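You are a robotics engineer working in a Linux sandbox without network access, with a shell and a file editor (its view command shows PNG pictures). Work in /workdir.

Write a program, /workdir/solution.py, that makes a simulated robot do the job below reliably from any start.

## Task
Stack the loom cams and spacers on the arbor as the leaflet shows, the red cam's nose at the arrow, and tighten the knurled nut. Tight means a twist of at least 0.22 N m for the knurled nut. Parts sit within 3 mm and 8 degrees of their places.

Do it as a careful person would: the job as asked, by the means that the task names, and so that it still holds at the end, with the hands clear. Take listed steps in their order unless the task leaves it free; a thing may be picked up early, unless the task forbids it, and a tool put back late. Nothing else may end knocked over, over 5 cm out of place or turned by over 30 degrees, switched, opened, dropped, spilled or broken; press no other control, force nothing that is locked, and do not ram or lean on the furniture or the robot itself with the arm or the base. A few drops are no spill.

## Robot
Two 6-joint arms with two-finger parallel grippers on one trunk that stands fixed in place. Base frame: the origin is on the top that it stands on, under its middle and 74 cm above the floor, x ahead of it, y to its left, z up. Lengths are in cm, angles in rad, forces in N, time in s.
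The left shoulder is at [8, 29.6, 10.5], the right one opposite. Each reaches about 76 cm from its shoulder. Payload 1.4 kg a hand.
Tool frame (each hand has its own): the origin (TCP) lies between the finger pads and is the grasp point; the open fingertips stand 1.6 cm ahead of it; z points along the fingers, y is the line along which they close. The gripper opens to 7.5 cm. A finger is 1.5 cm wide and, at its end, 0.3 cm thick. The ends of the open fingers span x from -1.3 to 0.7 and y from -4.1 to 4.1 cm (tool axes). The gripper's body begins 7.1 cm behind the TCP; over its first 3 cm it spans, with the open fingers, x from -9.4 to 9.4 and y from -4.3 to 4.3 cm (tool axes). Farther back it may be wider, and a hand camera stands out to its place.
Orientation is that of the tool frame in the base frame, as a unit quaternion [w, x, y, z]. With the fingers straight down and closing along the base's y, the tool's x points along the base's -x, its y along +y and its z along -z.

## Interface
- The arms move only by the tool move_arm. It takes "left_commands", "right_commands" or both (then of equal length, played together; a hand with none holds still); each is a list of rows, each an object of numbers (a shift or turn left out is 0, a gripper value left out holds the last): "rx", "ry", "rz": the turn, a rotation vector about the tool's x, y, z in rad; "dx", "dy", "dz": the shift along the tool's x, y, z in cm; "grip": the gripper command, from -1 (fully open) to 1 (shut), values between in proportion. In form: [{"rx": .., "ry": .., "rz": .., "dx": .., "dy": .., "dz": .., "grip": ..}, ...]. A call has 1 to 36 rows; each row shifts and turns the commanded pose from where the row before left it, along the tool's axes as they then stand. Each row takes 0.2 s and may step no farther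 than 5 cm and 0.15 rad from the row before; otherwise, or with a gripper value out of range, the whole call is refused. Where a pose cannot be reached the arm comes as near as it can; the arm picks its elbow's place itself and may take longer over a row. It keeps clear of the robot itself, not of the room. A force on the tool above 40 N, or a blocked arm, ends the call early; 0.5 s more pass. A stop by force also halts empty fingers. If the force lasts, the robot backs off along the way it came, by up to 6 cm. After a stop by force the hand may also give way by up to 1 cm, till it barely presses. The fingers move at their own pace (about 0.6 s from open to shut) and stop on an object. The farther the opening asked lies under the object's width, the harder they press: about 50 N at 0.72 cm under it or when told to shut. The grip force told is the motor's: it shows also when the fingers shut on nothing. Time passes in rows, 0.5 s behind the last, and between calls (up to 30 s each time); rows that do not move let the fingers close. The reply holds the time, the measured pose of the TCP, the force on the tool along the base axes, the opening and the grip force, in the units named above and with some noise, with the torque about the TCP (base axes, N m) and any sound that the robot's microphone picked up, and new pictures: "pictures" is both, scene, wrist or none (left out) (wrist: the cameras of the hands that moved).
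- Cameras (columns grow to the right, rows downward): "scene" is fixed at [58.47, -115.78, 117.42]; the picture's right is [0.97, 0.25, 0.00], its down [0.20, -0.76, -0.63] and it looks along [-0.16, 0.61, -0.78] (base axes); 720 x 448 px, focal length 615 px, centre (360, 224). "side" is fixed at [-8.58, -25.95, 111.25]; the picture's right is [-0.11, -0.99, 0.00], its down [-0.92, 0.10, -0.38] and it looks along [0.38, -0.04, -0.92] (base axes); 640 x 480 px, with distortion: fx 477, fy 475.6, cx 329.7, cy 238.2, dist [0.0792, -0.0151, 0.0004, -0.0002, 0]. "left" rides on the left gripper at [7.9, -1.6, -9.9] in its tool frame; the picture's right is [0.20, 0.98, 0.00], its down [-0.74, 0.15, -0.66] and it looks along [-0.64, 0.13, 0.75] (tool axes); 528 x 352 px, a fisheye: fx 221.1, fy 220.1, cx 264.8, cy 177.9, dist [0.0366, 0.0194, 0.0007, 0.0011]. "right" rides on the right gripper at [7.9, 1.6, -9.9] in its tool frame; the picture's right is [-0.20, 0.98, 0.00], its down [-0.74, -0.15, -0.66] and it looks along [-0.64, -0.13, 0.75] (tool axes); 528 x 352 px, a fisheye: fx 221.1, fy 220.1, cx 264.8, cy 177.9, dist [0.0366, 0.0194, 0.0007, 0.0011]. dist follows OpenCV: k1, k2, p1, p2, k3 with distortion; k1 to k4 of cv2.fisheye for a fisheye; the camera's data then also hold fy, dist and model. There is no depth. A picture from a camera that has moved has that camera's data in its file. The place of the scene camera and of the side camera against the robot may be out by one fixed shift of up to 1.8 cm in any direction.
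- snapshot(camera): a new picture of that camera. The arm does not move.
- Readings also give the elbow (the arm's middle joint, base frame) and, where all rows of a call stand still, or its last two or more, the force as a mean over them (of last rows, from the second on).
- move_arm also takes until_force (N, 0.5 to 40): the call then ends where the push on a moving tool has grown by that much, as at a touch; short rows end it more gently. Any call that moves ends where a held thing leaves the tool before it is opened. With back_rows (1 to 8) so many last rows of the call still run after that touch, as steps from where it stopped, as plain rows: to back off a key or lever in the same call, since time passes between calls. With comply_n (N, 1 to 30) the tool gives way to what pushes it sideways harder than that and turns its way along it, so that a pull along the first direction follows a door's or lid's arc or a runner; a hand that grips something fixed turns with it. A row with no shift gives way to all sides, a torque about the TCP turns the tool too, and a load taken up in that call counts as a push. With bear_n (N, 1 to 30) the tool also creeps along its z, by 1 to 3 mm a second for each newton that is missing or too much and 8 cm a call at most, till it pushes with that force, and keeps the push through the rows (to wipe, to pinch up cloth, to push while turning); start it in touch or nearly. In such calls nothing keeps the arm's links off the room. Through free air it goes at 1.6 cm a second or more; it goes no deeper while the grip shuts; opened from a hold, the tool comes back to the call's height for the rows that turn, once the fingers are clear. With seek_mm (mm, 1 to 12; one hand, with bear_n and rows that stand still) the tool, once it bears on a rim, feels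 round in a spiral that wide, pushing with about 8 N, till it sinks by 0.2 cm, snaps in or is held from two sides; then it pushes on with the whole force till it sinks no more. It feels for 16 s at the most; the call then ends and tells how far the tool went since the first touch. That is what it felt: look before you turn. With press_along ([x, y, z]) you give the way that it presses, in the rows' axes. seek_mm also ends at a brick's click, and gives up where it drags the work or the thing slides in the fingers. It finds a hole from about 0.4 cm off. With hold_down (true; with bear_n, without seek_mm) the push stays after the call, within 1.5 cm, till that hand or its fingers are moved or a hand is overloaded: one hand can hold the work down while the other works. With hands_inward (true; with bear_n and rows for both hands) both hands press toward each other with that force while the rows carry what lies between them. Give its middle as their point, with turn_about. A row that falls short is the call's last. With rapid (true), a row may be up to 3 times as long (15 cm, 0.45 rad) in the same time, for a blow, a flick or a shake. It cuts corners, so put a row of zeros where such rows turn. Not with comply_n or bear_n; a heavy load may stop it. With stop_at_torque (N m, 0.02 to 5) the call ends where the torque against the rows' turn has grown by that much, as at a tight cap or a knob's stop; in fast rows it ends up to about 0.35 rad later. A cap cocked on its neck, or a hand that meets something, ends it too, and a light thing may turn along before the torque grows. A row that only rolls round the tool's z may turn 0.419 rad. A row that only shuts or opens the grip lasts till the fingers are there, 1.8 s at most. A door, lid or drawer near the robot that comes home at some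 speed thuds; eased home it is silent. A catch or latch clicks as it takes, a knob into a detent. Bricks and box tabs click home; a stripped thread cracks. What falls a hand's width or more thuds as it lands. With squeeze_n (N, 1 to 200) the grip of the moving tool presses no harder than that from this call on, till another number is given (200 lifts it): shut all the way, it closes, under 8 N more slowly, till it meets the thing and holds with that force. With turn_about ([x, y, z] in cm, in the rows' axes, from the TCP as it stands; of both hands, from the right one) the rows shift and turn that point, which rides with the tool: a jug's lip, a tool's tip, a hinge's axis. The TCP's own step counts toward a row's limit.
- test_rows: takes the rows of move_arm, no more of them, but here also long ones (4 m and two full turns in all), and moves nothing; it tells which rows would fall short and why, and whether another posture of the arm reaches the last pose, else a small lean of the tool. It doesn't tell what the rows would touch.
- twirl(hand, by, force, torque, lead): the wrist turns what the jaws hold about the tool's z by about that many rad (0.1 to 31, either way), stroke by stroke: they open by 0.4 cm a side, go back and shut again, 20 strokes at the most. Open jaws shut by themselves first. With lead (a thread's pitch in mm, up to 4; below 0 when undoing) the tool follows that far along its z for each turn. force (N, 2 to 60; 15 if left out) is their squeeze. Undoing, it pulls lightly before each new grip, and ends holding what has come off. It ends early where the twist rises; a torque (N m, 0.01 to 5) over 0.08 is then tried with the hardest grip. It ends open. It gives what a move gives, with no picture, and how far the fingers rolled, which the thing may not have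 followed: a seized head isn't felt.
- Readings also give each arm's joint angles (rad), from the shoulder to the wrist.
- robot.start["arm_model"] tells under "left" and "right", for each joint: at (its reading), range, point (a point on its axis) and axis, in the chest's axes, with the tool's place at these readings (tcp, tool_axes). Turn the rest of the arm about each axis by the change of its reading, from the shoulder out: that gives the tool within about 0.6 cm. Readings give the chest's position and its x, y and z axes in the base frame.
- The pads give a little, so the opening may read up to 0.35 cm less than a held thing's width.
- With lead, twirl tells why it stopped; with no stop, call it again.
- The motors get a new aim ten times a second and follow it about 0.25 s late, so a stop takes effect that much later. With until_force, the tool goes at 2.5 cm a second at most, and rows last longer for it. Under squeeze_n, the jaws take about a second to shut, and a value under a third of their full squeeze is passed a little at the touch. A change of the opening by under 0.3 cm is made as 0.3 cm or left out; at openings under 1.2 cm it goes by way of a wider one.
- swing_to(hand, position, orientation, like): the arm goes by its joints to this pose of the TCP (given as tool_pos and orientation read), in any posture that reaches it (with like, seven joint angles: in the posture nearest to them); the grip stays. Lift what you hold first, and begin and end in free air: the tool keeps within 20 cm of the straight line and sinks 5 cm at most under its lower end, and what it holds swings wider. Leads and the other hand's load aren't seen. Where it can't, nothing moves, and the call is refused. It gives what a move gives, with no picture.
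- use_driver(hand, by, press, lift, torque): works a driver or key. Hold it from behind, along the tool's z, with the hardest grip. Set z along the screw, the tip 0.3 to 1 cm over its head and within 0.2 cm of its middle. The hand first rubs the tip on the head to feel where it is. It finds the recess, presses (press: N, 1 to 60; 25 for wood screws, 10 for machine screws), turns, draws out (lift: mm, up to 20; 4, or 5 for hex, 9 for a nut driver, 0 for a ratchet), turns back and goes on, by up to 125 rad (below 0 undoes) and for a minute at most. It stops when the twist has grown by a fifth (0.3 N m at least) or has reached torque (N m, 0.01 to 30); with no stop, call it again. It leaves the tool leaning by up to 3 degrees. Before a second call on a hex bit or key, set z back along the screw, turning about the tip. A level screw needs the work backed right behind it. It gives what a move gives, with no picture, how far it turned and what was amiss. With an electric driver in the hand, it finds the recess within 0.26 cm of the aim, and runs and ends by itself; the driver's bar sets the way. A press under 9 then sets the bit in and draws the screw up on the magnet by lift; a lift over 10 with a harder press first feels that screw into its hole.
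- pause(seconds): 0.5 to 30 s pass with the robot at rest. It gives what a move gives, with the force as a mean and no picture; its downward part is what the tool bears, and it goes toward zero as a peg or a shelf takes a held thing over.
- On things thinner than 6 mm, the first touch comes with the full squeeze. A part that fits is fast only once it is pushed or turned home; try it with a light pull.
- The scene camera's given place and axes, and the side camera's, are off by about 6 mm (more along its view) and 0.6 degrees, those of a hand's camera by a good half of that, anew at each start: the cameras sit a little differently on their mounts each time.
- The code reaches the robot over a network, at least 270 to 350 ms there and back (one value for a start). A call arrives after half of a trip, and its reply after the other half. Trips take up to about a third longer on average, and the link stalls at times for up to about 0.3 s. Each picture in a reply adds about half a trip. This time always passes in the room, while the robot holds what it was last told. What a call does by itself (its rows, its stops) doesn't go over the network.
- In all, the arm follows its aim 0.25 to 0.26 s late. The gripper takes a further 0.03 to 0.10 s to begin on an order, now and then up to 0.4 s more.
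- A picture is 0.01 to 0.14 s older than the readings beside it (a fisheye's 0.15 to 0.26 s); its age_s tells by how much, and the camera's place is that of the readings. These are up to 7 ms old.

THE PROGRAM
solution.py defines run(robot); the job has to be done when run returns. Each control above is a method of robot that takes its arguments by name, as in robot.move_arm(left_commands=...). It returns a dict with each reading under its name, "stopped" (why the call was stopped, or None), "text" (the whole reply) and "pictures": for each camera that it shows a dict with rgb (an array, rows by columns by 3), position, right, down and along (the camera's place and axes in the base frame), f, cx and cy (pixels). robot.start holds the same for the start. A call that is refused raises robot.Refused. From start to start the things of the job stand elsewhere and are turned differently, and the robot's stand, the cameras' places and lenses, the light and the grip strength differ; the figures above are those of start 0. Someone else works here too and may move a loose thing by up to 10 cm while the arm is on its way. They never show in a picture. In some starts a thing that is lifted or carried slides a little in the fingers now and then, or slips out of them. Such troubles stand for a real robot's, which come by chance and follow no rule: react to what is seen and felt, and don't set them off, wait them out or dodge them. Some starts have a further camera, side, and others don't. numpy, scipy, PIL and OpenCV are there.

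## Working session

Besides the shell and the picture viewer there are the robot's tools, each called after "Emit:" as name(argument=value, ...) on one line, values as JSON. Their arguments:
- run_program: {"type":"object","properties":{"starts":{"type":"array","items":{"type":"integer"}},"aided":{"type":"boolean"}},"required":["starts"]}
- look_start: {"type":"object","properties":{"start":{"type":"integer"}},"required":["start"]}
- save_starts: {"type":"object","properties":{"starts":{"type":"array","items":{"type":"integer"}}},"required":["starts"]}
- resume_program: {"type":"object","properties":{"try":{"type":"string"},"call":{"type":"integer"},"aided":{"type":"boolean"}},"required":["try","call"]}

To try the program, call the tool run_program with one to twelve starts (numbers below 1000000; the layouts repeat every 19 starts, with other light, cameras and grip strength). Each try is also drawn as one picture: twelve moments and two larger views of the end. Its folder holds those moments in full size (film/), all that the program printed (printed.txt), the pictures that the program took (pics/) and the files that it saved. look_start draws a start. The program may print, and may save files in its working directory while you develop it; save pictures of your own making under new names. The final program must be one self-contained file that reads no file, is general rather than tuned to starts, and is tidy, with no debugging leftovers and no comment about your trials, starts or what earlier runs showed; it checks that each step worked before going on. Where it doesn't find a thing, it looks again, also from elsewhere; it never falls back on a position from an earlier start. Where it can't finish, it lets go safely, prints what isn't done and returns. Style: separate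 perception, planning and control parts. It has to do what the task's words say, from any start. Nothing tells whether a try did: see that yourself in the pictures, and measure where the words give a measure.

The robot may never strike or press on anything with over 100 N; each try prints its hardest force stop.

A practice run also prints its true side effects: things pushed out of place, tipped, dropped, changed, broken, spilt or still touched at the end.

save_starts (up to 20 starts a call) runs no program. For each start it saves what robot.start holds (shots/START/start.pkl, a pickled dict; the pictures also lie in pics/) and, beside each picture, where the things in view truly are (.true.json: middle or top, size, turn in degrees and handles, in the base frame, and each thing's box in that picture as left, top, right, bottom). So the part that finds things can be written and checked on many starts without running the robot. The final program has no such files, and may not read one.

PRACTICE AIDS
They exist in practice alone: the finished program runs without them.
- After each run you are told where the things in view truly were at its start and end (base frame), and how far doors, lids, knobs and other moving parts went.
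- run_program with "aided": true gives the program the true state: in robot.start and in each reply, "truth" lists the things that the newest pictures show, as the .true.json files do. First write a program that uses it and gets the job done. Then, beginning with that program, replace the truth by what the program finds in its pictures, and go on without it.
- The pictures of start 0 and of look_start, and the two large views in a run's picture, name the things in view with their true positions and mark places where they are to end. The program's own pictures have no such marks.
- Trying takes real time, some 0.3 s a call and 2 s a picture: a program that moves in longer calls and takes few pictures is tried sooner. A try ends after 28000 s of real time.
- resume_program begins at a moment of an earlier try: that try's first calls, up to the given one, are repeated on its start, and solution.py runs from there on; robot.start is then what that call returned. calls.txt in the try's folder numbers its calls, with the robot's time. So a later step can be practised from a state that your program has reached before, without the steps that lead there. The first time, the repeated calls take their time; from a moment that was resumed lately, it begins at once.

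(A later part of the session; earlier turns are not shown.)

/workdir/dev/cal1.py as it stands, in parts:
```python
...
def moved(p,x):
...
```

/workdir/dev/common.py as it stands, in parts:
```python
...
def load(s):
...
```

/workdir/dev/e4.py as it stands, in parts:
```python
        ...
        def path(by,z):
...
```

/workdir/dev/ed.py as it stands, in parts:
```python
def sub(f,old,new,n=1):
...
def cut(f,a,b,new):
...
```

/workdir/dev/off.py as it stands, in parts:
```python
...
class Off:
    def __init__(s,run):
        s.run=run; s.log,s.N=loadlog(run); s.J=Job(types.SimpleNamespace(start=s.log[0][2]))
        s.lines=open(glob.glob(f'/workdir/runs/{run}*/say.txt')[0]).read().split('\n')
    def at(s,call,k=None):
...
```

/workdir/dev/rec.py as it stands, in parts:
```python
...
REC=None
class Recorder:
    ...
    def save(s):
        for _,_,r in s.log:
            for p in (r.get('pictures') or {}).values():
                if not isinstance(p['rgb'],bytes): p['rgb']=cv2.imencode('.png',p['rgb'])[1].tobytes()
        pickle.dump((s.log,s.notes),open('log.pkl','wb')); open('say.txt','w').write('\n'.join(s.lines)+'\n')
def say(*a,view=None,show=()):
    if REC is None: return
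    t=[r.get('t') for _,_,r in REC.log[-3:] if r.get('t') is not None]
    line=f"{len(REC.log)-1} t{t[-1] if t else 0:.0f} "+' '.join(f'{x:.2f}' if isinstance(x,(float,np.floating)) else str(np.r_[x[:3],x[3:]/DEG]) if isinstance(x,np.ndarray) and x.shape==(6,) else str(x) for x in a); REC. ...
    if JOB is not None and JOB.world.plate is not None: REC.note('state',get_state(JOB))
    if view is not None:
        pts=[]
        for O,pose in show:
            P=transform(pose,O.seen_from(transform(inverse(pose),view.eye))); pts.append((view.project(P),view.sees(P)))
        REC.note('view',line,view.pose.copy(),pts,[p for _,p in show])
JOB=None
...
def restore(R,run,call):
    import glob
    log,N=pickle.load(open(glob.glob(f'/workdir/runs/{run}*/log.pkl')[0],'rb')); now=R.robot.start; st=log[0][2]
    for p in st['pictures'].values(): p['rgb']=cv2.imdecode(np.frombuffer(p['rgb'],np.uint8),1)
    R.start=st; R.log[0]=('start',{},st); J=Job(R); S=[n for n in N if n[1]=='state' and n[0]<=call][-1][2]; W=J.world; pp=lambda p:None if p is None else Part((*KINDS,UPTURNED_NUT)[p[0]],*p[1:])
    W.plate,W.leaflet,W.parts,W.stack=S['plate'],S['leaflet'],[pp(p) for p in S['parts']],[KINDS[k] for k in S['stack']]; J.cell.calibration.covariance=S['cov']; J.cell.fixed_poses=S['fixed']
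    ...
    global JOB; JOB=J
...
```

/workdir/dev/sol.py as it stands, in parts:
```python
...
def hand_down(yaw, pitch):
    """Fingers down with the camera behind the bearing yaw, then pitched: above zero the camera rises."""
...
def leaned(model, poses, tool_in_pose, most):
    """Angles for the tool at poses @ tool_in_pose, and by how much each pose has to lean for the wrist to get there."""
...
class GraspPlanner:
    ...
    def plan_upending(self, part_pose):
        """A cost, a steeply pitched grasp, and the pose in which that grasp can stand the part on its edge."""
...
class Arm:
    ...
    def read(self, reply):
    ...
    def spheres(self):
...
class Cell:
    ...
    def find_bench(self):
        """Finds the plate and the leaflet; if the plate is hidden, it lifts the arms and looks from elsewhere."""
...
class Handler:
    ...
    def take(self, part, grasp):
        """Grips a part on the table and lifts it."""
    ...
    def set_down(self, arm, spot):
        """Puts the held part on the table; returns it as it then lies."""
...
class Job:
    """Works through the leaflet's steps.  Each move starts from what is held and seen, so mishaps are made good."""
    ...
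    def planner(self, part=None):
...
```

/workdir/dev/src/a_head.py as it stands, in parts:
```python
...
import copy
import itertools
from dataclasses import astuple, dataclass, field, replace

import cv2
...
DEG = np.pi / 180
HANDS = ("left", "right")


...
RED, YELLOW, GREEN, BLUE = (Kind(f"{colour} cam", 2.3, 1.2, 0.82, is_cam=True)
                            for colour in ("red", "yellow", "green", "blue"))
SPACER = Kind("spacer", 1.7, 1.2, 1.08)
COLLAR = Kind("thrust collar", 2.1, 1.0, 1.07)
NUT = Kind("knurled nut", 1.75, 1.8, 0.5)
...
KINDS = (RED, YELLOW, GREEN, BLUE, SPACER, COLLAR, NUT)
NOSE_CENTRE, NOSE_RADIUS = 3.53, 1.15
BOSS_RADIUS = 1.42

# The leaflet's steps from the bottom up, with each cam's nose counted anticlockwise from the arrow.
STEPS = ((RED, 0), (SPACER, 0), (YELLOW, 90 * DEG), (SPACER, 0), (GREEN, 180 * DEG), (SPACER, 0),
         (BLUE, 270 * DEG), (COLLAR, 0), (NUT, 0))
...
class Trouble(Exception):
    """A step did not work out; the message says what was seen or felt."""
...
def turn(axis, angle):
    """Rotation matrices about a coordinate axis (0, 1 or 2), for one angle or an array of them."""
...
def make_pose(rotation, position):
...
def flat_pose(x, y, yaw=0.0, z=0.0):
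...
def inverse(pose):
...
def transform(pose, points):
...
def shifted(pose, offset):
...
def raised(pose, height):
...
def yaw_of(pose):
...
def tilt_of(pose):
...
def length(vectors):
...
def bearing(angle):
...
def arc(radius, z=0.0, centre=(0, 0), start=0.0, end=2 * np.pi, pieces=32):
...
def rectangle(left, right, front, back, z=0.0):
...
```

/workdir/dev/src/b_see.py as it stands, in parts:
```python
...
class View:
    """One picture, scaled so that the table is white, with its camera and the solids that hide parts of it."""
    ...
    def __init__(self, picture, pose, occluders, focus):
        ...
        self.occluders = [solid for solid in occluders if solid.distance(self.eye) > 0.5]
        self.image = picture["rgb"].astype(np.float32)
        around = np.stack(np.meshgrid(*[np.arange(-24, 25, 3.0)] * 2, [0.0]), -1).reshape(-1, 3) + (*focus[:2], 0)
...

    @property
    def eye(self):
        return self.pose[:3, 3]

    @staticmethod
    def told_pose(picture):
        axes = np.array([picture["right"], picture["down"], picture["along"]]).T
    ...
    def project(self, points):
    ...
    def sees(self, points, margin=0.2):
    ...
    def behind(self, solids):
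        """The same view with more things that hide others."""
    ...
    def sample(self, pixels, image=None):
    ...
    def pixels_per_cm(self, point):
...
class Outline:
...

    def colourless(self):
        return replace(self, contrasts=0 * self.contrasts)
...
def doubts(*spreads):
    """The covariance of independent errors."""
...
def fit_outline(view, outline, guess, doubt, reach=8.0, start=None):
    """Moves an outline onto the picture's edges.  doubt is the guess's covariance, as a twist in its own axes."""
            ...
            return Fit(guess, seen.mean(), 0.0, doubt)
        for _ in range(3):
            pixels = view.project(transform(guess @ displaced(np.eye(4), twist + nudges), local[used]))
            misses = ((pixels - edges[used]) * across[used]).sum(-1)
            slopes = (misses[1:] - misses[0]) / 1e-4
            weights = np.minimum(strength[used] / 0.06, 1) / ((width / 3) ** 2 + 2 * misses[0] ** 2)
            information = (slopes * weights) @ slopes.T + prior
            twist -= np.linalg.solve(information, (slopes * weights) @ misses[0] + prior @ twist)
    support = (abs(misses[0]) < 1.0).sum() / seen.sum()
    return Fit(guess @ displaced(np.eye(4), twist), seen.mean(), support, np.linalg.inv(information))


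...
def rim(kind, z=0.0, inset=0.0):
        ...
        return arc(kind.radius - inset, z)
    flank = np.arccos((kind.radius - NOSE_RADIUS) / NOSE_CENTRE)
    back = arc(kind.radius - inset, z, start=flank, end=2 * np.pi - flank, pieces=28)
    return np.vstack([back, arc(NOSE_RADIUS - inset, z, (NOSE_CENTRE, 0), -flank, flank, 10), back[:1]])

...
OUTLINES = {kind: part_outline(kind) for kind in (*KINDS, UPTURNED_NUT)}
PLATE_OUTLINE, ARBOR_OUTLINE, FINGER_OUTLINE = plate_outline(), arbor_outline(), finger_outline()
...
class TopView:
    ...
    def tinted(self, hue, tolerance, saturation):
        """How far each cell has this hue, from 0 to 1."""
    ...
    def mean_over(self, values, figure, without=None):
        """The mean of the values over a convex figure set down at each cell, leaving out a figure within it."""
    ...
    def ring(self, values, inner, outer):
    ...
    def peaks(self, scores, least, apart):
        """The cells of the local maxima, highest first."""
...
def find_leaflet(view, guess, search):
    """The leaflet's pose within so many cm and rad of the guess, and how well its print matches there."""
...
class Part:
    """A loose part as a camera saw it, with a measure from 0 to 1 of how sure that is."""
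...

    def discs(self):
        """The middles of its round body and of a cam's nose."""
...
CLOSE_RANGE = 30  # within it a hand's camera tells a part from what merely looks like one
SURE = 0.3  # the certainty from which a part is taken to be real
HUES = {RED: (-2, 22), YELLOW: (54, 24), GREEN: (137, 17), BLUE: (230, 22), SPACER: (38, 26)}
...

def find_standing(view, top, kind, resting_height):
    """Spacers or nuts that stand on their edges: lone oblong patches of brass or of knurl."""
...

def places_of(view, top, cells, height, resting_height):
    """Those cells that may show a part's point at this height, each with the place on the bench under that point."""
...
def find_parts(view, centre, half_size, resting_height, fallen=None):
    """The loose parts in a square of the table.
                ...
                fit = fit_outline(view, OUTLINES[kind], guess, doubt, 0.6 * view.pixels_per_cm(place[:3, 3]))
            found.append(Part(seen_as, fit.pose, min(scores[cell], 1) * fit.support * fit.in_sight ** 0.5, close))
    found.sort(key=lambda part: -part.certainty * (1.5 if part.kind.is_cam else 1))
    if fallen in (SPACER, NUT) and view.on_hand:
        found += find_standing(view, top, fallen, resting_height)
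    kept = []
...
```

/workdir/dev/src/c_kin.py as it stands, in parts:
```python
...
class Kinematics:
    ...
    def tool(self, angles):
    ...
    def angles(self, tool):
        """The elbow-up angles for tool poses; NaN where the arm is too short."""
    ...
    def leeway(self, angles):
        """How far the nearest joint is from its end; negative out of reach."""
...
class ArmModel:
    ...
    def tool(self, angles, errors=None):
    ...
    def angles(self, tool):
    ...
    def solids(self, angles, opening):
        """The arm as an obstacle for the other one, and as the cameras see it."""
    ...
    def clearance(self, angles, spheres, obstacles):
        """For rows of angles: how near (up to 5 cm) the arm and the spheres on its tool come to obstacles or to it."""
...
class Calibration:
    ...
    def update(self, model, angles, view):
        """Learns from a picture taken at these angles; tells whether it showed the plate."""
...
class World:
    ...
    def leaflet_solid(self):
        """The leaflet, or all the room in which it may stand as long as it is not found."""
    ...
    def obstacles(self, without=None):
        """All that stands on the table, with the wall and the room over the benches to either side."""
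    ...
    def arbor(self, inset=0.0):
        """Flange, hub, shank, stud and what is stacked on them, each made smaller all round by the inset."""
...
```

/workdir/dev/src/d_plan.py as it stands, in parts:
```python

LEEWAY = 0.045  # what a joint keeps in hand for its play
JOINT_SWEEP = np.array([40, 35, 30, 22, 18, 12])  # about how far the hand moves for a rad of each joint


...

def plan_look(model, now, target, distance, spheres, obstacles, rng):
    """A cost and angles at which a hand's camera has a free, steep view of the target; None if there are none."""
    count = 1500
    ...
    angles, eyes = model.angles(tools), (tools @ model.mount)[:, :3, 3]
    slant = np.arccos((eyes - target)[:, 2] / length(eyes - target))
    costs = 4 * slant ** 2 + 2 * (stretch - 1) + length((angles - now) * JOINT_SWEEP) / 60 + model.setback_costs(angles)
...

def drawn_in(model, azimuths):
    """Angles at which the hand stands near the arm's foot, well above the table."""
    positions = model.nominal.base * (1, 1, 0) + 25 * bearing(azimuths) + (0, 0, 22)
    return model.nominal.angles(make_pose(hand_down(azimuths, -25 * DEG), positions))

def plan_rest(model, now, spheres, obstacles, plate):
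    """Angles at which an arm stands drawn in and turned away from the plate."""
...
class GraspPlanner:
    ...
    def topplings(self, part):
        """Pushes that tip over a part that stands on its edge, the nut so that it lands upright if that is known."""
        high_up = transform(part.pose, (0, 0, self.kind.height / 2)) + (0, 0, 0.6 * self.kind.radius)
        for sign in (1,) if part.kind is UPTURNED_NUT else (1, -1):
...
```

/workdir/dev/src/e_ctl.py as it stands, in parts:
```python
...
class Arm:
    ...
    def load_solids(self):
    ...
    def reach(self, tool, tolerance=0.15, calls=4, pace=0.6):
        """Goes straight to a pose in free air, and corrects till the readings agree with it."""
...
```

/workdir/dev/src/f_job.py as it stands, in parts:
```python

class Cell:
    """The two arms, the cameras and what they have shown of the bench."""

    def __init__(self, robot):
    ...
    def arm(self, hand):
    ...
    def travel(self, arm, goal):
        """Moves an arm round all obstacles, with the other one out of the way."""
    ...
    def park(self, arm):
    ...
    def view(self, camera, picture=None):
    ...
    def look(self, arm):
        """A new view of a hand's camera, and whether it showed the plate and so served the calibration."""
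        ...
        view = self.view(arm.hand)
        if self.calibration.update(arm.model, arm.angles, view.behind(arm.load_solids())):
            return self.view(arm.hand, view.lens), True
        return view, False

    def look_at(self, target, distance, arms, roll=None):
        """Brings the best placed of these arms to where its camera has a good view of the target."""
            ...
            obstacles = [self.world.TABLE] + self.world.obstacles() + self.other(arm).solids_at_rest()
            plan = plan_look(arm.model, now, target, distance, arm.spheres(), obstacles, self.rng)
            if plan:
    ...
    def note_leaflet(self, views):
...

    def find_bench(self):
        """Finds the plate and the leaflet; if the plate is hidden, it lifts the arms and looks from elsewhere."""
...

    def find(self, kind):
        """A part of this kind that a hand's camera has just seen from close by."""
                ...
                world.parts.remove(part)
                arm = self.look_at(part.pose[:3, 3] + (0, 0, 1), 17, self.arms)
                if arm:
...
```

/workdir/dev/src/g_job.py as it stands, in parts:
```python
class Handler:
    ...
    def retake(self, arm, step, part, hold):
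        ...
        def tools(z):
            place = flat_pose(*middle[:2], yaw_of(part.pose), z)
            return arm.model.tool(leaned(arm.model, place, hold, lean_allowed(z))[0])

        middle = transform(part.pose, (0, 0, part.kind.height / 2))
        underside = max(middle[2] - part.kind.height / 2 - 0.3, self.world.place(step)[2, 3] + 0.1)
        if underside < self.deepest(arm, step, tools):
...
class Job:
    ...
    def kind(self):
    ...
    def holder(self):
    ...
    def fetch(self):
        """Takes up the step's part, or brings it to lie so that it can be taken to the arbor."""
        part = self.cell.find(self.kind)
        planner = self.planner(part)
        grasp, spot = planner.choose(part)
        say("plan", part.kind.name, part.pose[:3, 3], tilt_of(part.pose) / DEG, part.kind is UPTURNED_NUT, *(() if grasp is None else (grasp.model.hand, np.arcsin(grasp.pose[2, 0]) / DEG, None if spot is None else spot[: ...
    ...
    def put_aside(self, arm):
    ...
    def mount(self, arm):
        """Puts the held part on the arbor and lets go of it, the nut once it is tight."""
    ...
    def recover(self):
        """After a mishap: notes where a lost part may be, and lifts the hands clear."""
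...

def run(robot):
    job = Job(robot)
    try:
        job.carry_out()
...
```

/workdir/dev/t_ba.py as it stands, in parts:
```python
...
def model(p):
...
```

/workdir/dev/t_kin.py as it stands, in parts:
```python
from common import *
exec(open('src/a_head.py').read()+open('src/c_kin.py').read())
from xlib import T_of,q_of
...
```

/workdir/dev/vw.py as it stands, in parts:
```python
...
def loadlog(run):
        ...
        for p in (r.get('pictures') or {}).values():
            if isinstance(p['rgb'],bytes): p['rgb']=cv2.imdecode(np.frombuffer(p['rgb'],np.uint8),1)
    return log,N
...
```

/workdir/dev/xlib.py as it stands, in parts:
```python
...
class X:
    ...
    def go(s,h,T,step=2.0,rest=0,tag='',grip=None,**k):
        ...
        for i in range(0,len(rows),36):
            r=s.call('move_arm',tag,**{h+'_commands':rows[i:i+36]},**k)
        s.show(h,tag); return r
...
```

View /tmp/a.png

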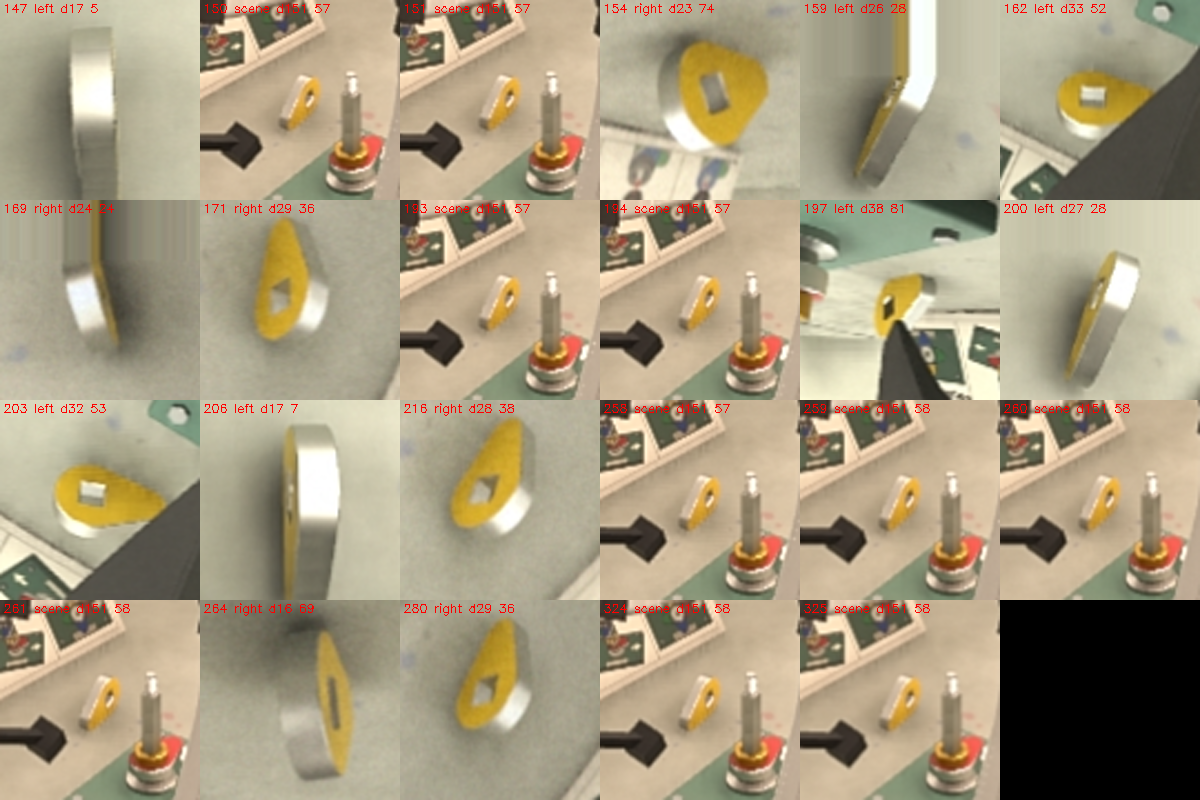

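```bash
cd /workdir && sed -n 354,403p runs/026_start12/calls.txt | cut -c1-70 | awk '{printf "%s | ", $0} END {print ""}' | sed 's/move_arm/mv/g; s/_commands//g' | cut -c1-2500; grep -n -B8 -A3 "does not come to rest" runs/028_start16/say.txt | cut -c1-170; grep -n -B12 -A3 "catches" runs/028_start7/say.txt | cut -c1-170; grep -n -B4 -A3 "out of reach" runs/028_start23/say.txt | cut -c1-170
```

```text
354 819.3 s mv | 355 821.1 s mv | 356 829.4 s mv | 357 837.4 s mv | 358 839.9 s mv | 359 847.7 s mv | 360 848.0 s snapshot | 361 850.5 s mv | 362 858.5 s mv | 363 861.2 s mv | 364 861.5 s snapshot | 365 864.3 s mv | 366 865.5 s mv | 367 866.8 s mv | 368 867.1 s snapshot | 369 872.1 s mv | 370 873.6 s mv | 371 878.7 s mv | 372 879.0 s snapshot | 373 880.9 s mv | 374 886.4 s mv | 375 886.8 s snapshot | 376 889.6 s mv | 377 890.8 s mv | 378 892.1 s mv | 379 892.4 s snapshot | 380 897.4 s mv | 381 898.8 s mv | 382 902.2 s mv | 383 902.5 s snapshot | 384 904.3 s mv | 385 907.6 s mv | 386 907.9 s snapshot | 387 910.7 s mv | 388 912.0 s mv | 389 913.2 s mv | 390 913.5 s snapshot | 391 914.9 s mv | 392 916.2 s mv | 393 917.4 s mv | 394 917.7 s snapshot | 395 919.1 s mv | 396 920.4 s mv | 397 921.6 s mv | 398 921.9 s snapshot | 399 926.9 s mv | 400 928.4 s mv | 401 931.1 s mv | 402 931.5 s snapshot | 403 933.5 s mv | 
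185-355 t817 load 0.63 True [ 0.02 -0.08  0.11 -0.15  0.21  0.  ] [ -0.37  -0.2   12.48  -0.55  -0.55 -89.24]
186-355 t817 centre 12.60 [ 0.19 -0.37  0.12 -0.01 -0.7   0.  ] lean 0.71
187-358 t821 load 0.88 True [ 0.01  0.01 -0.03 -0.02  0.7  -0.  ] [  0.2   -0.05  12.44   0.53   0.17 -89.26]
188-358 t821 centre 12.60 [0.05 0.2  0.16 0.24 0.44 0.  ] lean 0.50
189-361 t824 load 0.81 True [ 0.01  0.02 -0.03 -0.32  0.52 -0.  ] [ -0.05   0.06  12.93  -0.52   0.63 -89.25]
190-361 t824 centre 12.60 [-0.06 -0.05 -0.33 -0.73  0.08 -0.  ] lean 0.73
191-364 t827 load 0.83 True [ 0.02  0.01 -0.02 -0.28  0.7   0.  ] [  0.33  -0.02  12.33   0.52  -0.9  -89.52]
192-364 t827 centre 12.60 [ 0.03  0.33  0.27  0.9  -0.26 -0.  ] lean 0.94
193:364 t827 TROUBLE the thrust collar does not come to rest over the arbor
194-368 t844 load 0.79 True [-0.01  0.02 -0.03 -1.07 -0.32  0.  ] [  0.01  -0.03  16.13   8.79  -2.53 149.32]
195-371 t847 load 0.76 True [-0.01  0.01 -0.   -0.97 -0.02  0.  ] [ -0.08  -0.22  14.46   4.3   -0.83 150.18]
196-371 t847 centre 14.45 [ 0.22 -0.08 -0.01 -0.62  0.18 -0.01] lean 3.23
212-418 t974 centre 14.70 [-0.13  0.05 -0.5  -0.04 -0.18 -0.01] lean 1.38
213-421 t978 load 0.71 True [-0.01 -0.   -0.02  0.04  0.18 -0.  ] [ -0.19  -0.1   14.65   1.06  -0.87 -10.02]
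214-421 t978 centre 14.70 [ 0.1  -0.18  0.05 -0.11 -0.11 -0.01] lean 1.37
215-424 t981 load 0.67 True [-0.    0.01 -0.03 -0.11  0.04 -0.  ] [ -0.02  -0.02  14.9    1.45  -1.52 -10.02]
216-424 t981 centre 14.70 [ 0.02 -0.02 -0.2   0.56  0.23 -0.02] lean 2.09
217-429 t988 felt [-0.24  0.72 13.88]
218-433 t993 centre 14.40 [-0.05  0.01 -0.03  0.06  0.15 -0.  ] lean 0.16
219-434 t995 down 13.20 0 0.76
220-435 t997 down 13.20 0.20 0.72
221-436 t1000 down 13.20 0.30 0.73
222-437 t1002 down 13.20 0.40 0.71
223-438 t1004 down 13.20 0.40 0.76
224:438 t1004 TROUBLE the knurled nut catches on the arbor
225-441 t1011 load 0.79 True [-0.22 -0.09 -0.32 -0.3   0.02 -0.  ] [ 0.07 -0.3  15.33  0.82 -5.18 69.1 ]
226-444 t1014 load 0.86 True [-0.22 -0.06 -0.34 -0.35  0.09  0.  ] [-0.02  0.1  14.61  0.29 -1.53 69.43]
227-444 t1014 centre 14.70 [-0.1  -0.02  0.09 -0.06 -0.04  0.01] lean 1.46
237-622 t1290 stroke 34.50 [0.07 0.08 0.07 0.07 0.06 0.07 0.05 0.05 0.05 0.06] [-0.11 -0.07 13.12]
238-630 t1304 stroke 36.00 [0.06 0.07 0.05 0.05 0.05 0.06 0.07 0.09 0.06 0.09] [-0.14 -0.05 13.17]
239-638 t1318 stroke 37.50 [0.05 0.06 0.07 0.09 0.06 0.09 0.07 0.04 0.09 0.08] [-0.12 -0.08 13.06]
240-646 t1331 tight 38.38 [0.06 0.09 0.07 0.04 0.09 0.08 0.23 0.29 0.33 0.46] 0.07
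241:647 t1333 TROUBLE the right arm stopped short: out of reach
242-650 t1336 placed False 0.90 1.00 [-0.01 -0.02 -0.01  0.83 -0.76  0.  ]
```

```bash
cd /workdir/dev && export OMP_NUM_THREADS=1 OPENBLAS_NUM_THREADS=1 && cat > t_search.py <<'E'
from off import *
import json
def setup(s):
    st=pickle.load(open(f'/workdir/shots/{s}/start.pkl','rb')); J=Job(types.SimpleNamespace(start=st)); C=J.cell
    C.find_bench(); 
    lf=[t for c in ('side','scene','left','right') for T in [json.load(open(f'/workdir/shots/{s}/pics/000_{c}.true.json'))] for t in (T if isinstance(T,list) else T.get('things',T)) if 'leaf' in t['name']]
    if lf: J.world.leaflet=flat_pose(*lf[0]['centre'][:2],lf[0]['yaw']*DEG)
    return st,C
S={}
for s in list(range(16))+[35,17,18,19,25,22,32,38]: S[s]=setup(s)
def posture(m,az,r,z,pitch,roll):
    pos=m.nominal.base*(1,1,0)+r*bearing(az)+(0,0,z)
    return m.nominal.angles(make_pose(hand_down(az,pitch*DEG)@turn(2,roll*DEG*m.nominal.side),pos))
for name,seq in {'a':[(20,22,22,-25,0),(50,22,22,-25,0)],'b':[(25,20,21,-25,0),(55,20,21,-25,0)],'c':[(15,21,21,-25,60),(50,21,21,-25,0)],'d':[(15,21,21,-25,-60),(50,21,21,-25,0)],'e':[(15,21,21,-25,100),(50,21,21,-25,100)],'f':[(15,21,21,-25,-100),(50,21,21,-25,-100)]}.items():
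    out=[]; cl=[]; lee=[]
    for s,(st,C) in S.items():
        W=C.world; best=[]; c=9
        for a in C.arms:
            m=a.model; now=a.angles; up=leaned(m,raised(a.tool,max(22-a.tool[2,3],0)),np.eye(4),40*DEG)[0]; now=up
            for az,*p in seq:
                g=posture(m,-az*DEG*m.nominal.side,*p); lee.append(m.nominal.leeway(g))
                c=min(c,m.clearance(np.linspace(now,g,20),a.spheres(),W.obstacles()).min()); now=g
                v=View(st['pictures'][a.hand],m.tool(g)@m.mount,W.MAST+m.solids(g,7.5),(25,0)); ray=v.eye-W.plate[:3,3]
                best.append(v.sees(transform(W.plate,PLATE_OUTLINE.points)).mean()*(length(ray)<50))
        out.append((max(best[0],best[2]),max(best))); cl.append(c)
    out=np.array(out); print(name,'leeway',min(lee).round(2),'clear',np.sort(cl)[:4],[list(S)[i] for i in np.argsort(cl)[:4]],'first',np.sort(out[:,0])[:6],'any',np.sort(out[:,1])[:4])
E
python t_search.py
```

```text
a leeway 0.22 clear [0.13 0.44 1.49 2.06] [6, 25, 38, 32] first [0.33 0.5  0.55 0.55 0.56 0.65] any [0.84 0.89 0.97 0.97]
b leeway 0.22 clear [-0.16  0.13  0.44  0.76] [38, 6, 25, 0] first [0.67 0.82 0.94 0.96 1.   1.  ] any [0.88 0.94 0.96 1.  ]
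c leeway 0.24 clear [-0.42  0.13  0.44  0.5 ] [38, 6, 25, 0] first [0.53 0.55 0.68 0.68 0.7  0.73] any [0.98 1.   1.   1.  ]
d leeway 0.24 clear [0.13 0.22 0.44 1.14] [6, 38, 25, 0] first [0.   0.   0.   0.   0.01 0.08] any [0.84 0.91 1.   1.  ]
e leeway 0.22 clear [-2.61 -1.68 -1.48 -0.93] [38, 0, 19, 32] first [0.47 0.65 0.67 0.71 0.85 0.87] any [0.85 0.92 0.93 0.97]
f leeway 0.22 clear [-2.36 -1.44 -1.22 -0.68] [38, 0, 19, 32] first [0.16 0.16 0.2  0.28 0.32 0.32] any [0.81 0.85 0.88 0.91]
```

```bash
cd /workdir/dev && export OMP_NUM_THREADS=1 OPENBLAS_NUM_THREADS=1 && sed -i "s/^for name,seq in {.*}.items():/for name,seq in {'a':[(30,22,22,-25,0),(60,22,22,-25,0)],'b':[(30,22,22,-15,0),(60,22,22,-15,0)],'c':[(30,25,22,-25,0),(60,25,22,-25,0)]}.items():/; s/c=min(c,m.clearance(np.linspace(now,g,20),a.spheres(),W.obstacles()).min())/cs=m.clearance(np.linspace(now,g,20),a.spheres(),W.obstacles()); c=min(c,cs.min() if cs.argmin()>0 else 9)/" t_search.py && python t_search.py
```

```text
a leeway 0.22 clear [1.49 2.41 2.61 3.16] [38, 0, 19, 32] first [0.68 0.81 0.86 0.95 0.96 0.97] any [0.81 0.82 0.95 0.96]
b leeway 0.06 clear [4.7  4.88 9.   9.  ] [38, 19, 0, 1] first [0.92 1.   1.   1.   1.   1.  ] any [0.92 1.   1.   1.  ]
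c leeway 0.25 clear [3.61 4.53 4.92 9.  ] [38, 0, 3, 1] first [0.55 0.57 0.82 0.83 0.84 0.84] any [0.82 0.83 0.84 0.85]
```

```bash
cd /workdir/dev && cp -r src src_028 && cat > /tmp/ed1.py <<'E'
import sys; sys.path.insert(0,'/workdir/dev')
from ed import *
A,B,C,D,E_,F,G='a_head.py','b_see.py','c_kin.py','d_plan.py','e_ctl.py','f_job.py','g_job.py'
# standing cams and collar
sub(A,'''NOSE_CENTRE, NOSE_RADIUS = 3.53, 1.15
''','''NOSE_CENTRE, NOSE_RADIUS = 3.53, 1.15
FLANK = np.arccos((RED.radius - NOSE_RADIUS) / NOSE_CENTRE)  # the bearing that a cam's straight flank faces
''')
sub(B,'''    flank = np.arccos((kind.radius - NOSE_RADIUS) / NOSE_CENTRE)
    back = arc(kind.radius - inset, z, start=flank, end=2 * np.pi - flank, pieces=28)
    return np.vstack([back, arc(NOSE_RADIUS - inset, z, (NOSE_CENTRE, 0), -flank, flank, 10), back[:1]])''',
'''    back = arc(kind.radius - inset, z, start=FLANK, end=2 * np.pi - FLANK, pieces=28)
    return np.vstack([back, arc(NOSE_RADIUS - inset, z, (NOSE_CENTRE, 0), -FLANK, FLANK, 10), back[:1]])''')
sub(B,'''    def colourless(self):''','''    def moved(self, pose):
        return replace(self, points=transform(pose, self.points), tangents=self.tangents @ pose[:3, :3].T)

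    def colourless(self):''')
sub(B,'''    def discs(self):''','''    def best_seen_from(self):
        """The directions from which a camera tells it best: above, but before either face for a standing cam."""
        if self.stands and self.kind.is_cam:
            return 0.8 * UP + 0.6 * np.outer((1, -1), self.pose[:3, 2])
        return [UP]

    def discs(self):''')
sub(A,'''HANDS = ("left", "right")
''','''UP = np.array([0, 0, 1.0])
HANDS = ("left", "right")
''')
cut(B,'def find_standing(','def places_of(','''def on_edge(kind, lowest):
    """The pose of a part that stands on its rim at its own bearing lowest, with its top facing along x."""
    return make_pose(turn(1, 90 * DEG) @ turn(2, -lowest), (-kind.height / 2, 0, kind.radius))


def find_standing_rings(view, top, kind, resting_height):
    """Round parts that stand on their edges: lone oblong patches of brass, black or knurl, seen from close by."""
    grey = np.clip(2 - top.saturation / 0.2, 0, 1)
    if kind is NUT:
        light = view.image.mean(2) ** (1 / view.GAMMA) + 0.1
        ripple = cv2.blur(abs(cv2.blur(light, (2, 2)) / cv2.blur(light, (6, 6)) - 1), (3, 3))
        marks = grey * np.minimum(view.sample(view.project(top.points), ripple) / 0.06, 1)
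    elif kind is COLLAR:
        marks = grey * np.clip((0.5 - top.brightness) / 0.2, 0, 1)
    else:
        marks = top.tinted(*HUES[kind], 0.5)
    scores = top.ring(marks, 0, min(kind.height, 1.2)) - 2 * top.ring(marks, kind.radius + 0.8, kind.radius + 1.6)
    spins = turn(2, np.arange(0, 180, 10) * DEG)
    filled = np.array([top.mean_over(marks, rectangle(-0.6, 0.6, -2.2, 2.2) @ spin.T) for spin in spins])
    for cell, place in places_of(view, top, top.peaks(scores, 0.5, 2.5), kind.radius, resting_height):
        ray, spin = view.eye - place[:3, 3], spins[filled[:, cell[0], cell[1]].argmax()]
        if length(ray) < CLOSE_RANGE:
            pose = place @ make_pose(spin, (0, 0, 0)) @ on_edge(kind, 90 * DEG)
            yield Part(kind, pose, SURE + (scores[cell] - 0.66) / 2, ray[2] > 0.88 * length(ray))


def find_standing_cams(view, top, kind, resting_height, doubt):
    """Cams that stand on a flank: patches of their colour that fit their outline as it is seen from aside."""
    stats, middles = cv2.connectedComponentsWithStats(np.uint8(top.tinted(*HUES[kind], 0.5) > 0.5))[2:]
    areas = stats[:, cv2.CC_STAT_AREA] * top.cell ** 2
    cells = [(int(row), int(column)) for column, row in middles[(areas > 4) & (areas < 70)]]
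    for _, place in places_of(view, top, cells, 2.0, resting_height):
        ray, fits = view.eye - place[:3, 3], []
        for flank, aside in itertools.product((FLANK, -FLANK), np.arange(-66, 67, 22) * DEG):
            stance = on_edge(kind, flank)
            stance = shifted(stance, -transform(stance, (1.0, 0, kind.height)) * (1, 1, 0))
            guess = place @ flat_pose(0, 0, np.arctan2(ray[1], ray[0]) + aside)
            fit = fit_outline(view, OUTLINES[kind].moved(stance), guess, doubt, 0.6 * view.pixels_per_cm(guess[:3, 3]))
            fits.append(replace(fit, pose=fit.pose @ stance))
        fit = max(fits, key=lambda fit: fit.support)
        if fit.support > 0.8 and fit.pose[:3, 2] @ ray > 0.25 * length(ray):
            yield Part(kind, fit.pose, fit.support * fit.in_sight ** 0.5, view.on_hand and length(ray) < CLOSE_RANGE)


''')
sub(B,'''            found.append(Part(seen_as, fit.pose, min(scores[cell], 1) * fit.support * fit.in_sight ** 0.5, close))
''','''            found.append(Part(seen_as, fit.pose, min(scores[cell], 1) * fit.support * fit.in_sight ** 0.5, close))
        if kind is fallen and kind.is_cam:
            found += find_standing_cams(view, top, kind, resting_height, doubt)
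''')
sub(B,'''    if fallen in (SPACER, NUT) and view.on_hand:
        found += find_standing(view, top, fallen, resting_height)''','''    if fallen in (SPACER, COLLAR, NUT) and view.on_hand:
        found += find_standing_rings(view, top, fallen, resting_height)''')
sub(D,'''def plan_look(model, now, target, distance, spheres, obstacles, rng):
    """A cost and angles at which a hand's camera has a free, steep view of the target; None if there are none."""''',
'''def plan_look(model, now, target, distance, directions, spheres, obstacles, rng):
    """A cost and angles at which a hand's camera sees the target from about one of the directions, or None."""''')
sub(D,'''    slant = np.arccos((eyes - target)[:, 2] / length(eyes - target))''','''    slant = np.arccos(np.clip(np.inner(eyes - target, directions).max(1) / length(eyes - target), -1, 1))''')
sub(F,'''    def look_at(self, target, distance, arms, roll=None):''','''    def look_at(self, target, distance, arms, roll=None, directions=(UP,)):''')
sub(F,'''plan_look(arm.model, now, target, distance, arm.spheres()''','''plan_look(arm.model, now, target, distance, directions, arm.spheres()''')
sub(F,'''self.look_at(part.pose[:3, 3] + (0, 0, 1), 17, self.arms)''','''self.look_at(part.middle, 17, self.arms, directions=part.best_seen_from())''')
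sub(B,'''    @property
    def askew(self):''','''    @property
    def middle(self):
        return transform(self.pose, (0, 0, self.kind.height / 2))

    @property
    def askew(self):''')
sub(D,'''transform(part.pose, (0, 0, self.kind.height / 2)) + (0, 0, 0.6 * self.kind.radius)''','''part.middle + 0.6 * self.kind.radius * UP''')
sub(G,'''            place = flat_pose(*middle[:2], yaw_of(part.pose), z)''','''            place = flat_pose(*part.middle[:2], yaw_of(part.pose), z)''')
sub(G,'''        middle = transform(part.pose, (0, 0, part.kind.height / 2))
        underside = max(middle[2]''','''        underside = max(part.middle[2]''')
E
python /tmp/ed1.py && python build.py && python lint.py; export OMP_NUM_THREADS=1 OPENBLAS_NUM_THREADS=1; cat > t_stand.py <<'E'
from off import *
import time
O=Off('028_start9'); c=np.array([39.5,1.2,1.9]); ims=[]
for j in range(100,260):
    n,k,r=O.log[j]
    if not r.get('pictures'): continue
    v=O.at(j); W=O.J.world; cam=list(r['pictures'])[0]; ray=v.eye-c
    v=v.behind(W.arbor()[2:]+([W.leaflet_solid()] if W.leaflet is not None else [])); centre,half=(v.eye,26) if v.on_hand else (W.plate[:3,3],62)
    t=time.time(); P=[p for p in find_parts(v,centre,half,W.resting_height,YELLOW) if p.kind is YELLOW]
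    if P or (j>144 and v.sees(c[None])[0] and length(ray)<40): print(j,cam,f'd{length(ray):.0f} s{np.arccos(ray[2]/length(ray))/DEG:.0f} {time.time()-t:.1f}s',[(p.middle.round(1).tolist(),round(tilt_of(p.pose)/DEG),round(yaw_of(p.pose)/DEG),round(p.certainty,2),p.seen_closely) for p in P])
E
python t_stand.py 2>&1 | sed 's/np.float64//g; s/np.float32//g; s/np.True_/T/g; s/np.False_/F/g'
```

```text
once: ['__add__']
undefined: {'refusal', 'trouble'}
2007 lines; 0 long []
107 left d25 s25 0.6s [([66.3, 27.0, 0.5], 1, -2, (0.21), F)]
110 left d35 s51 0.6s [([35.5, -14.2, 0.6], 0, 155, (0.66), F)]
115 right d21 s43 0.6s [([34.8, -14.0, 0.2], 1, 156, (0.78), T)]
118 right d21 s44 0.6s [([34.8, -14.1, 0.3], 0, 156, (0.78), T)]
120 right d20 s50 0.6s [([35.0, -14.1, 0.2], 0, 155, (0.78), T)]
122 right d18 s55 0.7s [([34.9, -14.2, 0.2], 1, 155, (0.77), T)]
130 right d17 s17 0.6s [([38.5, 2.6, 0.5], 0, 39, (0.79), T)]
136 left d18 s25 0.7s [([38.5, 2.6, 0.5], 0, 39, (0.81), T)]
138 left d15 s31 0.7s [([38.5, 2.6, 0.6], 0, 39, (0.8), T)]
140 left d13 s36 0.8s [([38.5, 2.6, 0.6], 0, 39, (0.82), T)]
147 left d17 s5 0.4s []
150 scene d151 s57 1.1s [([39.1, 0.8, 2.3], 90, 96, (1.0), False)]
151 scene d151 s57 1.0s [([39.1, 0.8, 2.3], 90, 96, (1.0), False)]
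154 right d23 s74 0.6s []
159 left d26 s28 0.4s []
162 left d33 s52 0.4s [([39.2, 0.9, 2.7], 91, 97, (0.75), F)]
169 right d24 s24 0.3s []
171 right d29 s36 0.6s [([39.0, 1.0, 1.8], 89, 98, (1.0), T)]
193 scene d151 s57 0.9s [([39.1, 0.9, 2.3], 90, 96, (1.0), False)]
194 scene d151 s57 1.1s [([39.1, 0.9, 2.3], 90, 96, (1.0), False)]
197 left d38 s81 0.2s []
200 left d27 s28 0.4s []
203 left d32 s53 0.4s [([39.1, 0.8, 2.6], 90, 97, (0.84), F)]
206 left d17 s7 0.4s []
216 right d28 s38 0.7s [([39.0, 1.0, 1.8], 89, 98, (1.0), T)]
258 scene d151 s57 0.9s [([39.1, 0.8, 2.3], 90, 96, (1.0), False)]
259 scene d151 s58 0.9s [([39.0, 0.9, 2.3], 90, 96, (1.0), False)]
```

```bash
cd /workdir/dev && export OMP_NUM_THREADS=1 OPENBLAS_NUM_THREADS=1; cat > t_leaf2.py <<'E'
from off import *
import time
TR={'028_start10':(55.4,18.5,-89),'028_start14':(58.9,10.2,-90),'028_start9':(60.1,4.3,-96),'028_start25':(50.5,-3.7,-138)}
for run,tr in TR.items():
    O=Off(run); first=[n[0] for n in O.N if n[1]=='state'][0]; O.at(first); out=[]; t=time.time(); cnt=0
    for j in range(1,first+50):
        n,k,r=O.log[j]
        if not r.get('pictures') or 'scene' in r['pictures']: continue
        if j>=first: v=O.at(j)
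        else:
            last=[r for _,_,r in O.log[:j+1] if 'left_joint angles' in r][-1]
            for a in O.J.cell.arms: a.read(last)
            v=O.J.cell.view(*list(r['pictures'].items())[0])
        W=O.J.world; pose,m=find_leaflet(v,W.plate@flat_pose(0,31),(22,10,16*DEG)); cnt+=1
        out.append(f'{j}{list(r["pictures"])[0][0]}:{m:.2f}/{length(pose[:2,3]-tr[:2]):.1f}/{yaw_of(pose)/DEG-tr[2]:.0f}')
    print(run,first,f'{(time.time()-t)/cnt:.1f}s',' '.join(out))
E
python t_leaf2.py
```

```text
028_start10 30 0.6s 3r:0.73/0.8/-1 6r:0.24/13.4/-16 9r:0.59/0.8/-0 12r:0.21/15.6/10 17l:0.46/2.6/-8 19l:0.58/0.8/-1 22l:0.16/19.2/-7 24l:0.27/31.1/7 30l:0.48/0.7/-0 33l:0.45/0.9/1 35l:0.41/1.9/-5 37l:0.38/1.1/-0 40l:0.45/1.8/-6 43l:0.53/1.5/-4 46l:0.49/1.7/-1 50l:0.46/2.7/-6 53l:0.46/2.3/-5 57l:0.34/3.0/-7 63l:0.50/1.9/-5 66l:0.60/1.3/-3 69l:0.29/2.0/-5 72l:0.38/2.7/-11 74l:0.32/3.2/-14 76l:0.30/2.7/-12 79l:0.40/1.9/-5
028_start14 34 0.7s 6l:0.18/22.2/15 7r:0.00/29.0/-20 10r:0.81/1.3/1 12r:0.19/13.9/6 14r:0.21/25.7/18 16r:0.21/12.0/15 21l:0.36/0.8/2 23l:0.57/1.3/2 25l:0.44/0.8/2 28l:0.58/1.1/1 34l:0.37/3.5/-10 38l:0.50/1.2/3 40l:0.45/1.2/3 42l:0.40/1.7/2 45l:0.48/1.1/2 48l:0.78/1.2/2 51l:0.74/1.2/2 54l:0.73/1.2/2 58l:0.68/1.3/1 62l:0.56/1.2/-3 68l:0.73/1.2/2 75r:0.73/1.8/3 80l:0.48/1.2/-1 82l:0.52/1.8/-1
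028_start9 31 0.8s 3r:0.73/1.2/1 5r:0.26/13.7/24 8r:0.76/0.9/1 10r:0.57/0.6/1 15l:0.54/0.4/-1 17l:0.63/0.9/0 20l:0.27/4.1/1 22l:0.23/7.2/11 29l:0.46/1.5/5 31l:0.40/1.0/1 35l:0.37/24.8/-3 38l:0.35/27.2/9 40l:0.35/26.2/-10 43l:0.39/24.1/-14 45l:0.77/1.1/1 48l:0.75/1.1/1 51l:0.71/1.1/1 55l:0.58/1.0/-2 61l:0.74/1.1/1 64l:0.27/15.0/-0 67l:0.28/26.0/-14 69l:0.21/20.6/26 71l:0.20/21.1/20 74l:0.25/25.3/-8 77l:0.66/1.7/2 80l:0.63/1.7/2
028_start25 23 0.5s 4r:0.55/0.6/0 6r:0.67/0.2/-1 8r:0.64/0.2/0 12l:0.25/31.0/2 15l:0.71/0.4/0 17l:0.69/0.4/-1 23l:0.23/19.0/12 26l:0.28/1.1/5 28l:0.26/26.1/10 30l:0.24/24.7/1 33l:0.26/27.9/12 35l:0.40/0.2/-1 38l:0.38/1.3/-5 41l:0.36/0.8/-1 44l:0.35/1.8/-5 47l:0.35/1.8/-5 51l:0.33/22.8/-7 57l:0.42/0.9/-3 59l:0.41/0.5/-1 63l:0.00/33.8/-19 65l:0.00/33.8/-19 67l:0.00/33.8/-19 70l:0.00/33.8/-19 72l:0.22/10.9/3
```

```bash
cd /workdir/dev && cat > /tmp/ed2.py <<'E'
import sys; sys.path.insert(0,'/workdir/dev')
from ed import *
A,B,C,D,E_,F,G='a_head.py','b_see.py','c_kin.py','d_plan.py','e_ctl.py','f_job.py','g_job.py'
sub(D,'''def drawn_in(model, azimuths):
    """Angles at which the hand stands near the arm's foot, well above the table."""
    positions = model.nominal.base * (1, 1, 0) + 25 * bearing(azimuths) + (0, 0, 22)
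    return model.nominal.angles(make_pose(hand_down(azimuths, -25 * DEG), positions))''',
'''def drawn_in(model, azimuths, radius=25, pitch=-25 * DEG):
    """Angles at which the hand stands near the arm's foot, well above the table."""
    positions = model.nominal.base * (1, 1, 0) + radius * bearing(azimuths) + SAFE_HEIGHT * UP
    return model.nominal.angles(make_pose(hand_down(azimuths, pitch), positions))''')
sub(D,'''LEEWAY = 0.045  # what a joint keeps in hand for its play
''','''LEEWAY = 0.045  # what a joint keeps in hand for its play
SAFE_HEIGHT = 22  # at which a hand passes over the arbor
''')
sub(D,'0.6 * self.kind.radius * UP','0.4 * self.kind.radius * UP')
sub(F,'''        if self.calibration.update(arm.model, arm.angles, view.behind(arm.load_solids())):
            return self.view(arm.hand, view.lens), True
        return view, False
''','''        plate_seen = self.calibration.update(arm.model, arm.angles, view.behind(arm.load_solids()))
        if plate_seen:
            view = self.view(arm.hand, view.lens)
        if self.world.leaflet is None:
            self.note_leaflet([view])
        return view, plate_seen
''')
cut(F,'    def find_bench(self):','    def find(self, kind):','''    def note_bench(self, pictures):
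        """Notes the plate and the leaflet, if the cameras' pictures show them; missing pictures are taken."""
        views = [self.view(camera, pictures.get(camera)) for camera in (*self.fixed_poses, *HANDS)]
        fits = [fit for fit in map(find_plate, views) if fit and fit.support > 0.55 and fit.in_sight > 0.25]
        if fits:
            pose = max(fits, key=lambda fit: fit.support * fit.in_sight ** 0.5).pose
            self.world.plate = flat_pose(*pose[:2, 3], yaw_of(pose))
            self.note_leaflet(views[:len(self.fixed_poses)])

    def find_bench(self):
        """Finds the plate; while it is hidden, the hands look about, drawn in and keeping between the shoulders."""
        self.note_bench(self.robot.start["pictures"])
        for inward, arm in itertools.product(np.array([30, 60, 15, 45]) * DEG, self.arms):
            if self.world.plate is None:
                with carrying_on("On looking for the plate"):
                    lifted = raised(arm.tool, max(SAFE_HEIGHT - arm.tool[2, 3], 0))
                    arm.reach(arm.model.tool(leaned(arm.model, lifted, np.eye(4), 40 * DEG)[0]), 0.5)
                    self.travel(arm, drawn_in(arm.model, -inward * arm.model.nominal.side, 22, -17 * DEG))
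                self.note_bench({})
        if self.world.plate is None:
            raise Trouble("no camera shows the base plate")

    def calibrate_camera(self, arm):
        """Learns from the open fingers how the hand's camera sits on its mount."""
        view = self.view(arm.hand, self.robot.start["pictures"][arm.hand])
        view.occluders = []
        fit = fit_outline(view, FINGER_OUTLINE, arm.tool, doubts(0.3, 0.3, 0.3, 0.006, 0.006, 0.006), 12)
        if fit.support > 0.4:
            arm.model.mount = inverse(fit.pose) @ view.pose

    def calibrate_arm(self, arm):
        """Looks at the plate from several postures, and returns how many of them showed it."""
        sightings = 0
        for roll in (0, -2.5, 2.5, 0):
            with carrying_on("On looking at the plate"):
                if self.look_at(self.world.plate[:3, 3] + (*self.rng.normal(0, 3, 2), 4), 24, [arm], roll):
                    sightings += self.look(arm)[1]
        return sightings

    def prepare(self):
        """Finds the bench's fixtures and calibrates the hands' cameras and the arms."""
        world = self.world
        for arm in self.arms:
            self.calibrate_camera(arm)
        self.find_bench()
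        for arm in self.arms:
            arm.rest = plan_rest(arm.model, arm.angles, arm.spheres(), world.obstacles(), world.plate)
        far_first = sorted(self.arms, key=lambda arm: -length(world.plate[:3, 3] - arm.model.nominal.base))
        if not sum(self.calibrate_arm(arm) for arm in far_first):
            raise Trouble("the hands' cameras do not show the base plate")

''')
sub(F,'''

class Cell:''','''

@contextmanager
def carrying_on(occasion):
    """Reports a trouble that need not stop the work."""
    try:
        yield
    except Trouble as trouble:
        print(f"{occasion}: {trouble}.")


class Cell:''')
sub(A,'import itertools\n','import itertools\nfrom contextlib import contextmanager\n')
cut(G,'''        for _ in range(3):
            try:
                if self.step < len(STEPS):''','''

def run(robot):''','''        for _ in range(3):
            with carrying_on("On drawing back"):
                if self.step < len(STEPS):
                    self.recover()
                if self.holder():
                    self.put_aside(self.holder())
                for arm in self.cell.arms:
                    self.cell.park(arm)
                return
''')
sub(G,'''        part = self.cell.find(self.kind)
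''','''        part = self.cell.find(self.kind)
        part.certainty = min(part.certainty, SURE + 0.05)  # should this go wrong, others of its kind come first
''')
E
python /tmp/ed2.py && python - <<'E'
s=open('/workdir/dev/rec.py').read()
old=s[s.index("        for _,_,r in s.log:\n            for p in"):s.index("def say(")]
new='''        P=[]
        for _,_,r in s.log:
            for p in (r.get('pictures') or {}).values():
                if not isinstance(p['rgb'],int): P.append(cv2.imencode('.png',p['rgb'])[1].tobytes()); p['rgb']=len(P)-1
        for i in range(0,len(P),50): pickle.dump(P[i:i+50],open(f'pics{i//50}.pkl','wb'))
        pickle.dump((s.log,s.notes),open('log.pkl','wb')); open('say.txt','w').write('\\n'.join(s.lines)+'\\n')
'''
open('/workdir/dev/rec.py','w').write(s.replace(old,new))
s=open('/workdir/dev/vw.py').read()
s=s.replace("""    log,N=pickle.load(open(glob.glob(f'/workdir/runs/{run}*/log.pkl')[0],'rb'))
""","""    f=(glob.glob(f'/workdir/runs/{run}/log.pkl')+glob.glob(f'/workdir/runs/{run}*/log.pkl'))[0]; log,N=pickle.load(open(f,'rb'))
    P=[x for i in range(len(glob.glob(f[:-7]+'pics*.pkl'))) for x in pickle.load(open(f[:-7]+f'pics{i}.pkl','rb'))]
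""").replace("""            if isinstance(p['rgb'],bytes)""","""            if isinstance(p['rgb'],int): p['rgb']=P[p['rgb']]
            if isinstance(p['rgb'],bytes)""")
open('/workdir/dev/vw.py','w').write(s)
s=open('/workdir/dev/off.py').read()
s=s.replace("open(glob.glob(f'/workdir/runs/{run}*/say.txt')[0])","open((glob.glob(f'/workdir/runs/{run}/say.txt')+glob.glob(f'/workdir/runs/{run}*/say.txt'))[0])")
open('/workdir/dev/off.py','w').write(s)
E
python build.py && python lint.py; df -h /workdir | tail -1; du -sh /workdir/runs
```

```text
once: ['__add__']
undefined: {'refusal', 'trouble'}
2034 lines; 0 long []
/dev/vda        252G  2.4G   79G   3% /
776M	/workdir/runs
```

```bash
cd /workdir && cat > dev/e9.py <<'E'
real_run=run; real_init=Job.__init__; real_step=Job.do_step
def init(s,robot):
    global JOB,RNG
    real_init(s,robot); JOB=s; RNG=np.random.default_rng(int(abs(robot.start['left_tool_pos'][0])*1000))
Job.__init__=init
def truth(tag):
    W=JOB.world; T=[r for _,_,r in REC.log if r.get('truth')][-1]['truth']; say('TRUTH',tag,[(t['name'][:6],t['centre'],t['yaw'],t['tilt']) for t in T if 'leaf' not in t['name'] and 3<t.get('tilt',0)<170])
def flip(J):
    H=J.handler; part=J.cell.find(J.kind); P=J.planner(part)
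    if J.kind.is_cam: P.pitches=np.where(abs(abs(P.yaws-np.pi)-16*DEG)<.01,P.pitches,0)
    c,g,spot=P.plan_upending(part.pose)
    if not np.isfinite(c): return say('no flip')
    arm=H.take(part,g); part=H.set_down(arm,spot); J.cell.look(arm); truth('flip')
    part.pose=flat_pose(*part.pose[:2,3]+RNG.normal(0,2,2)); part.certainty=SURE if J.kind is not SPACER else 1
    J.world.fallen.add(J.kind); say('SABOTAGE flip',J.kind.name)
def do_step(J):
    try:
        if J.step in (0,2,4,5,6,7,8): flip(J)
    except Trouble as e: say('TROUBLE in sabotage',e); J.recover(); J.world.fallen.add(J.kind)
    real_step(J)
Job.do_step=do_step
def run(robot):
    robot.start['pictures'].pop('side',None)
    R=Recorder(robot)
    try: real_run(R)
    except Exception: print(traceback.format_exc()[-600:])
    print('calls',len(R.log)); R.save()
E
python dev/build.py dev/rec.py dev/e9.py && python -c "import solution"
```

```text
(no output)
```

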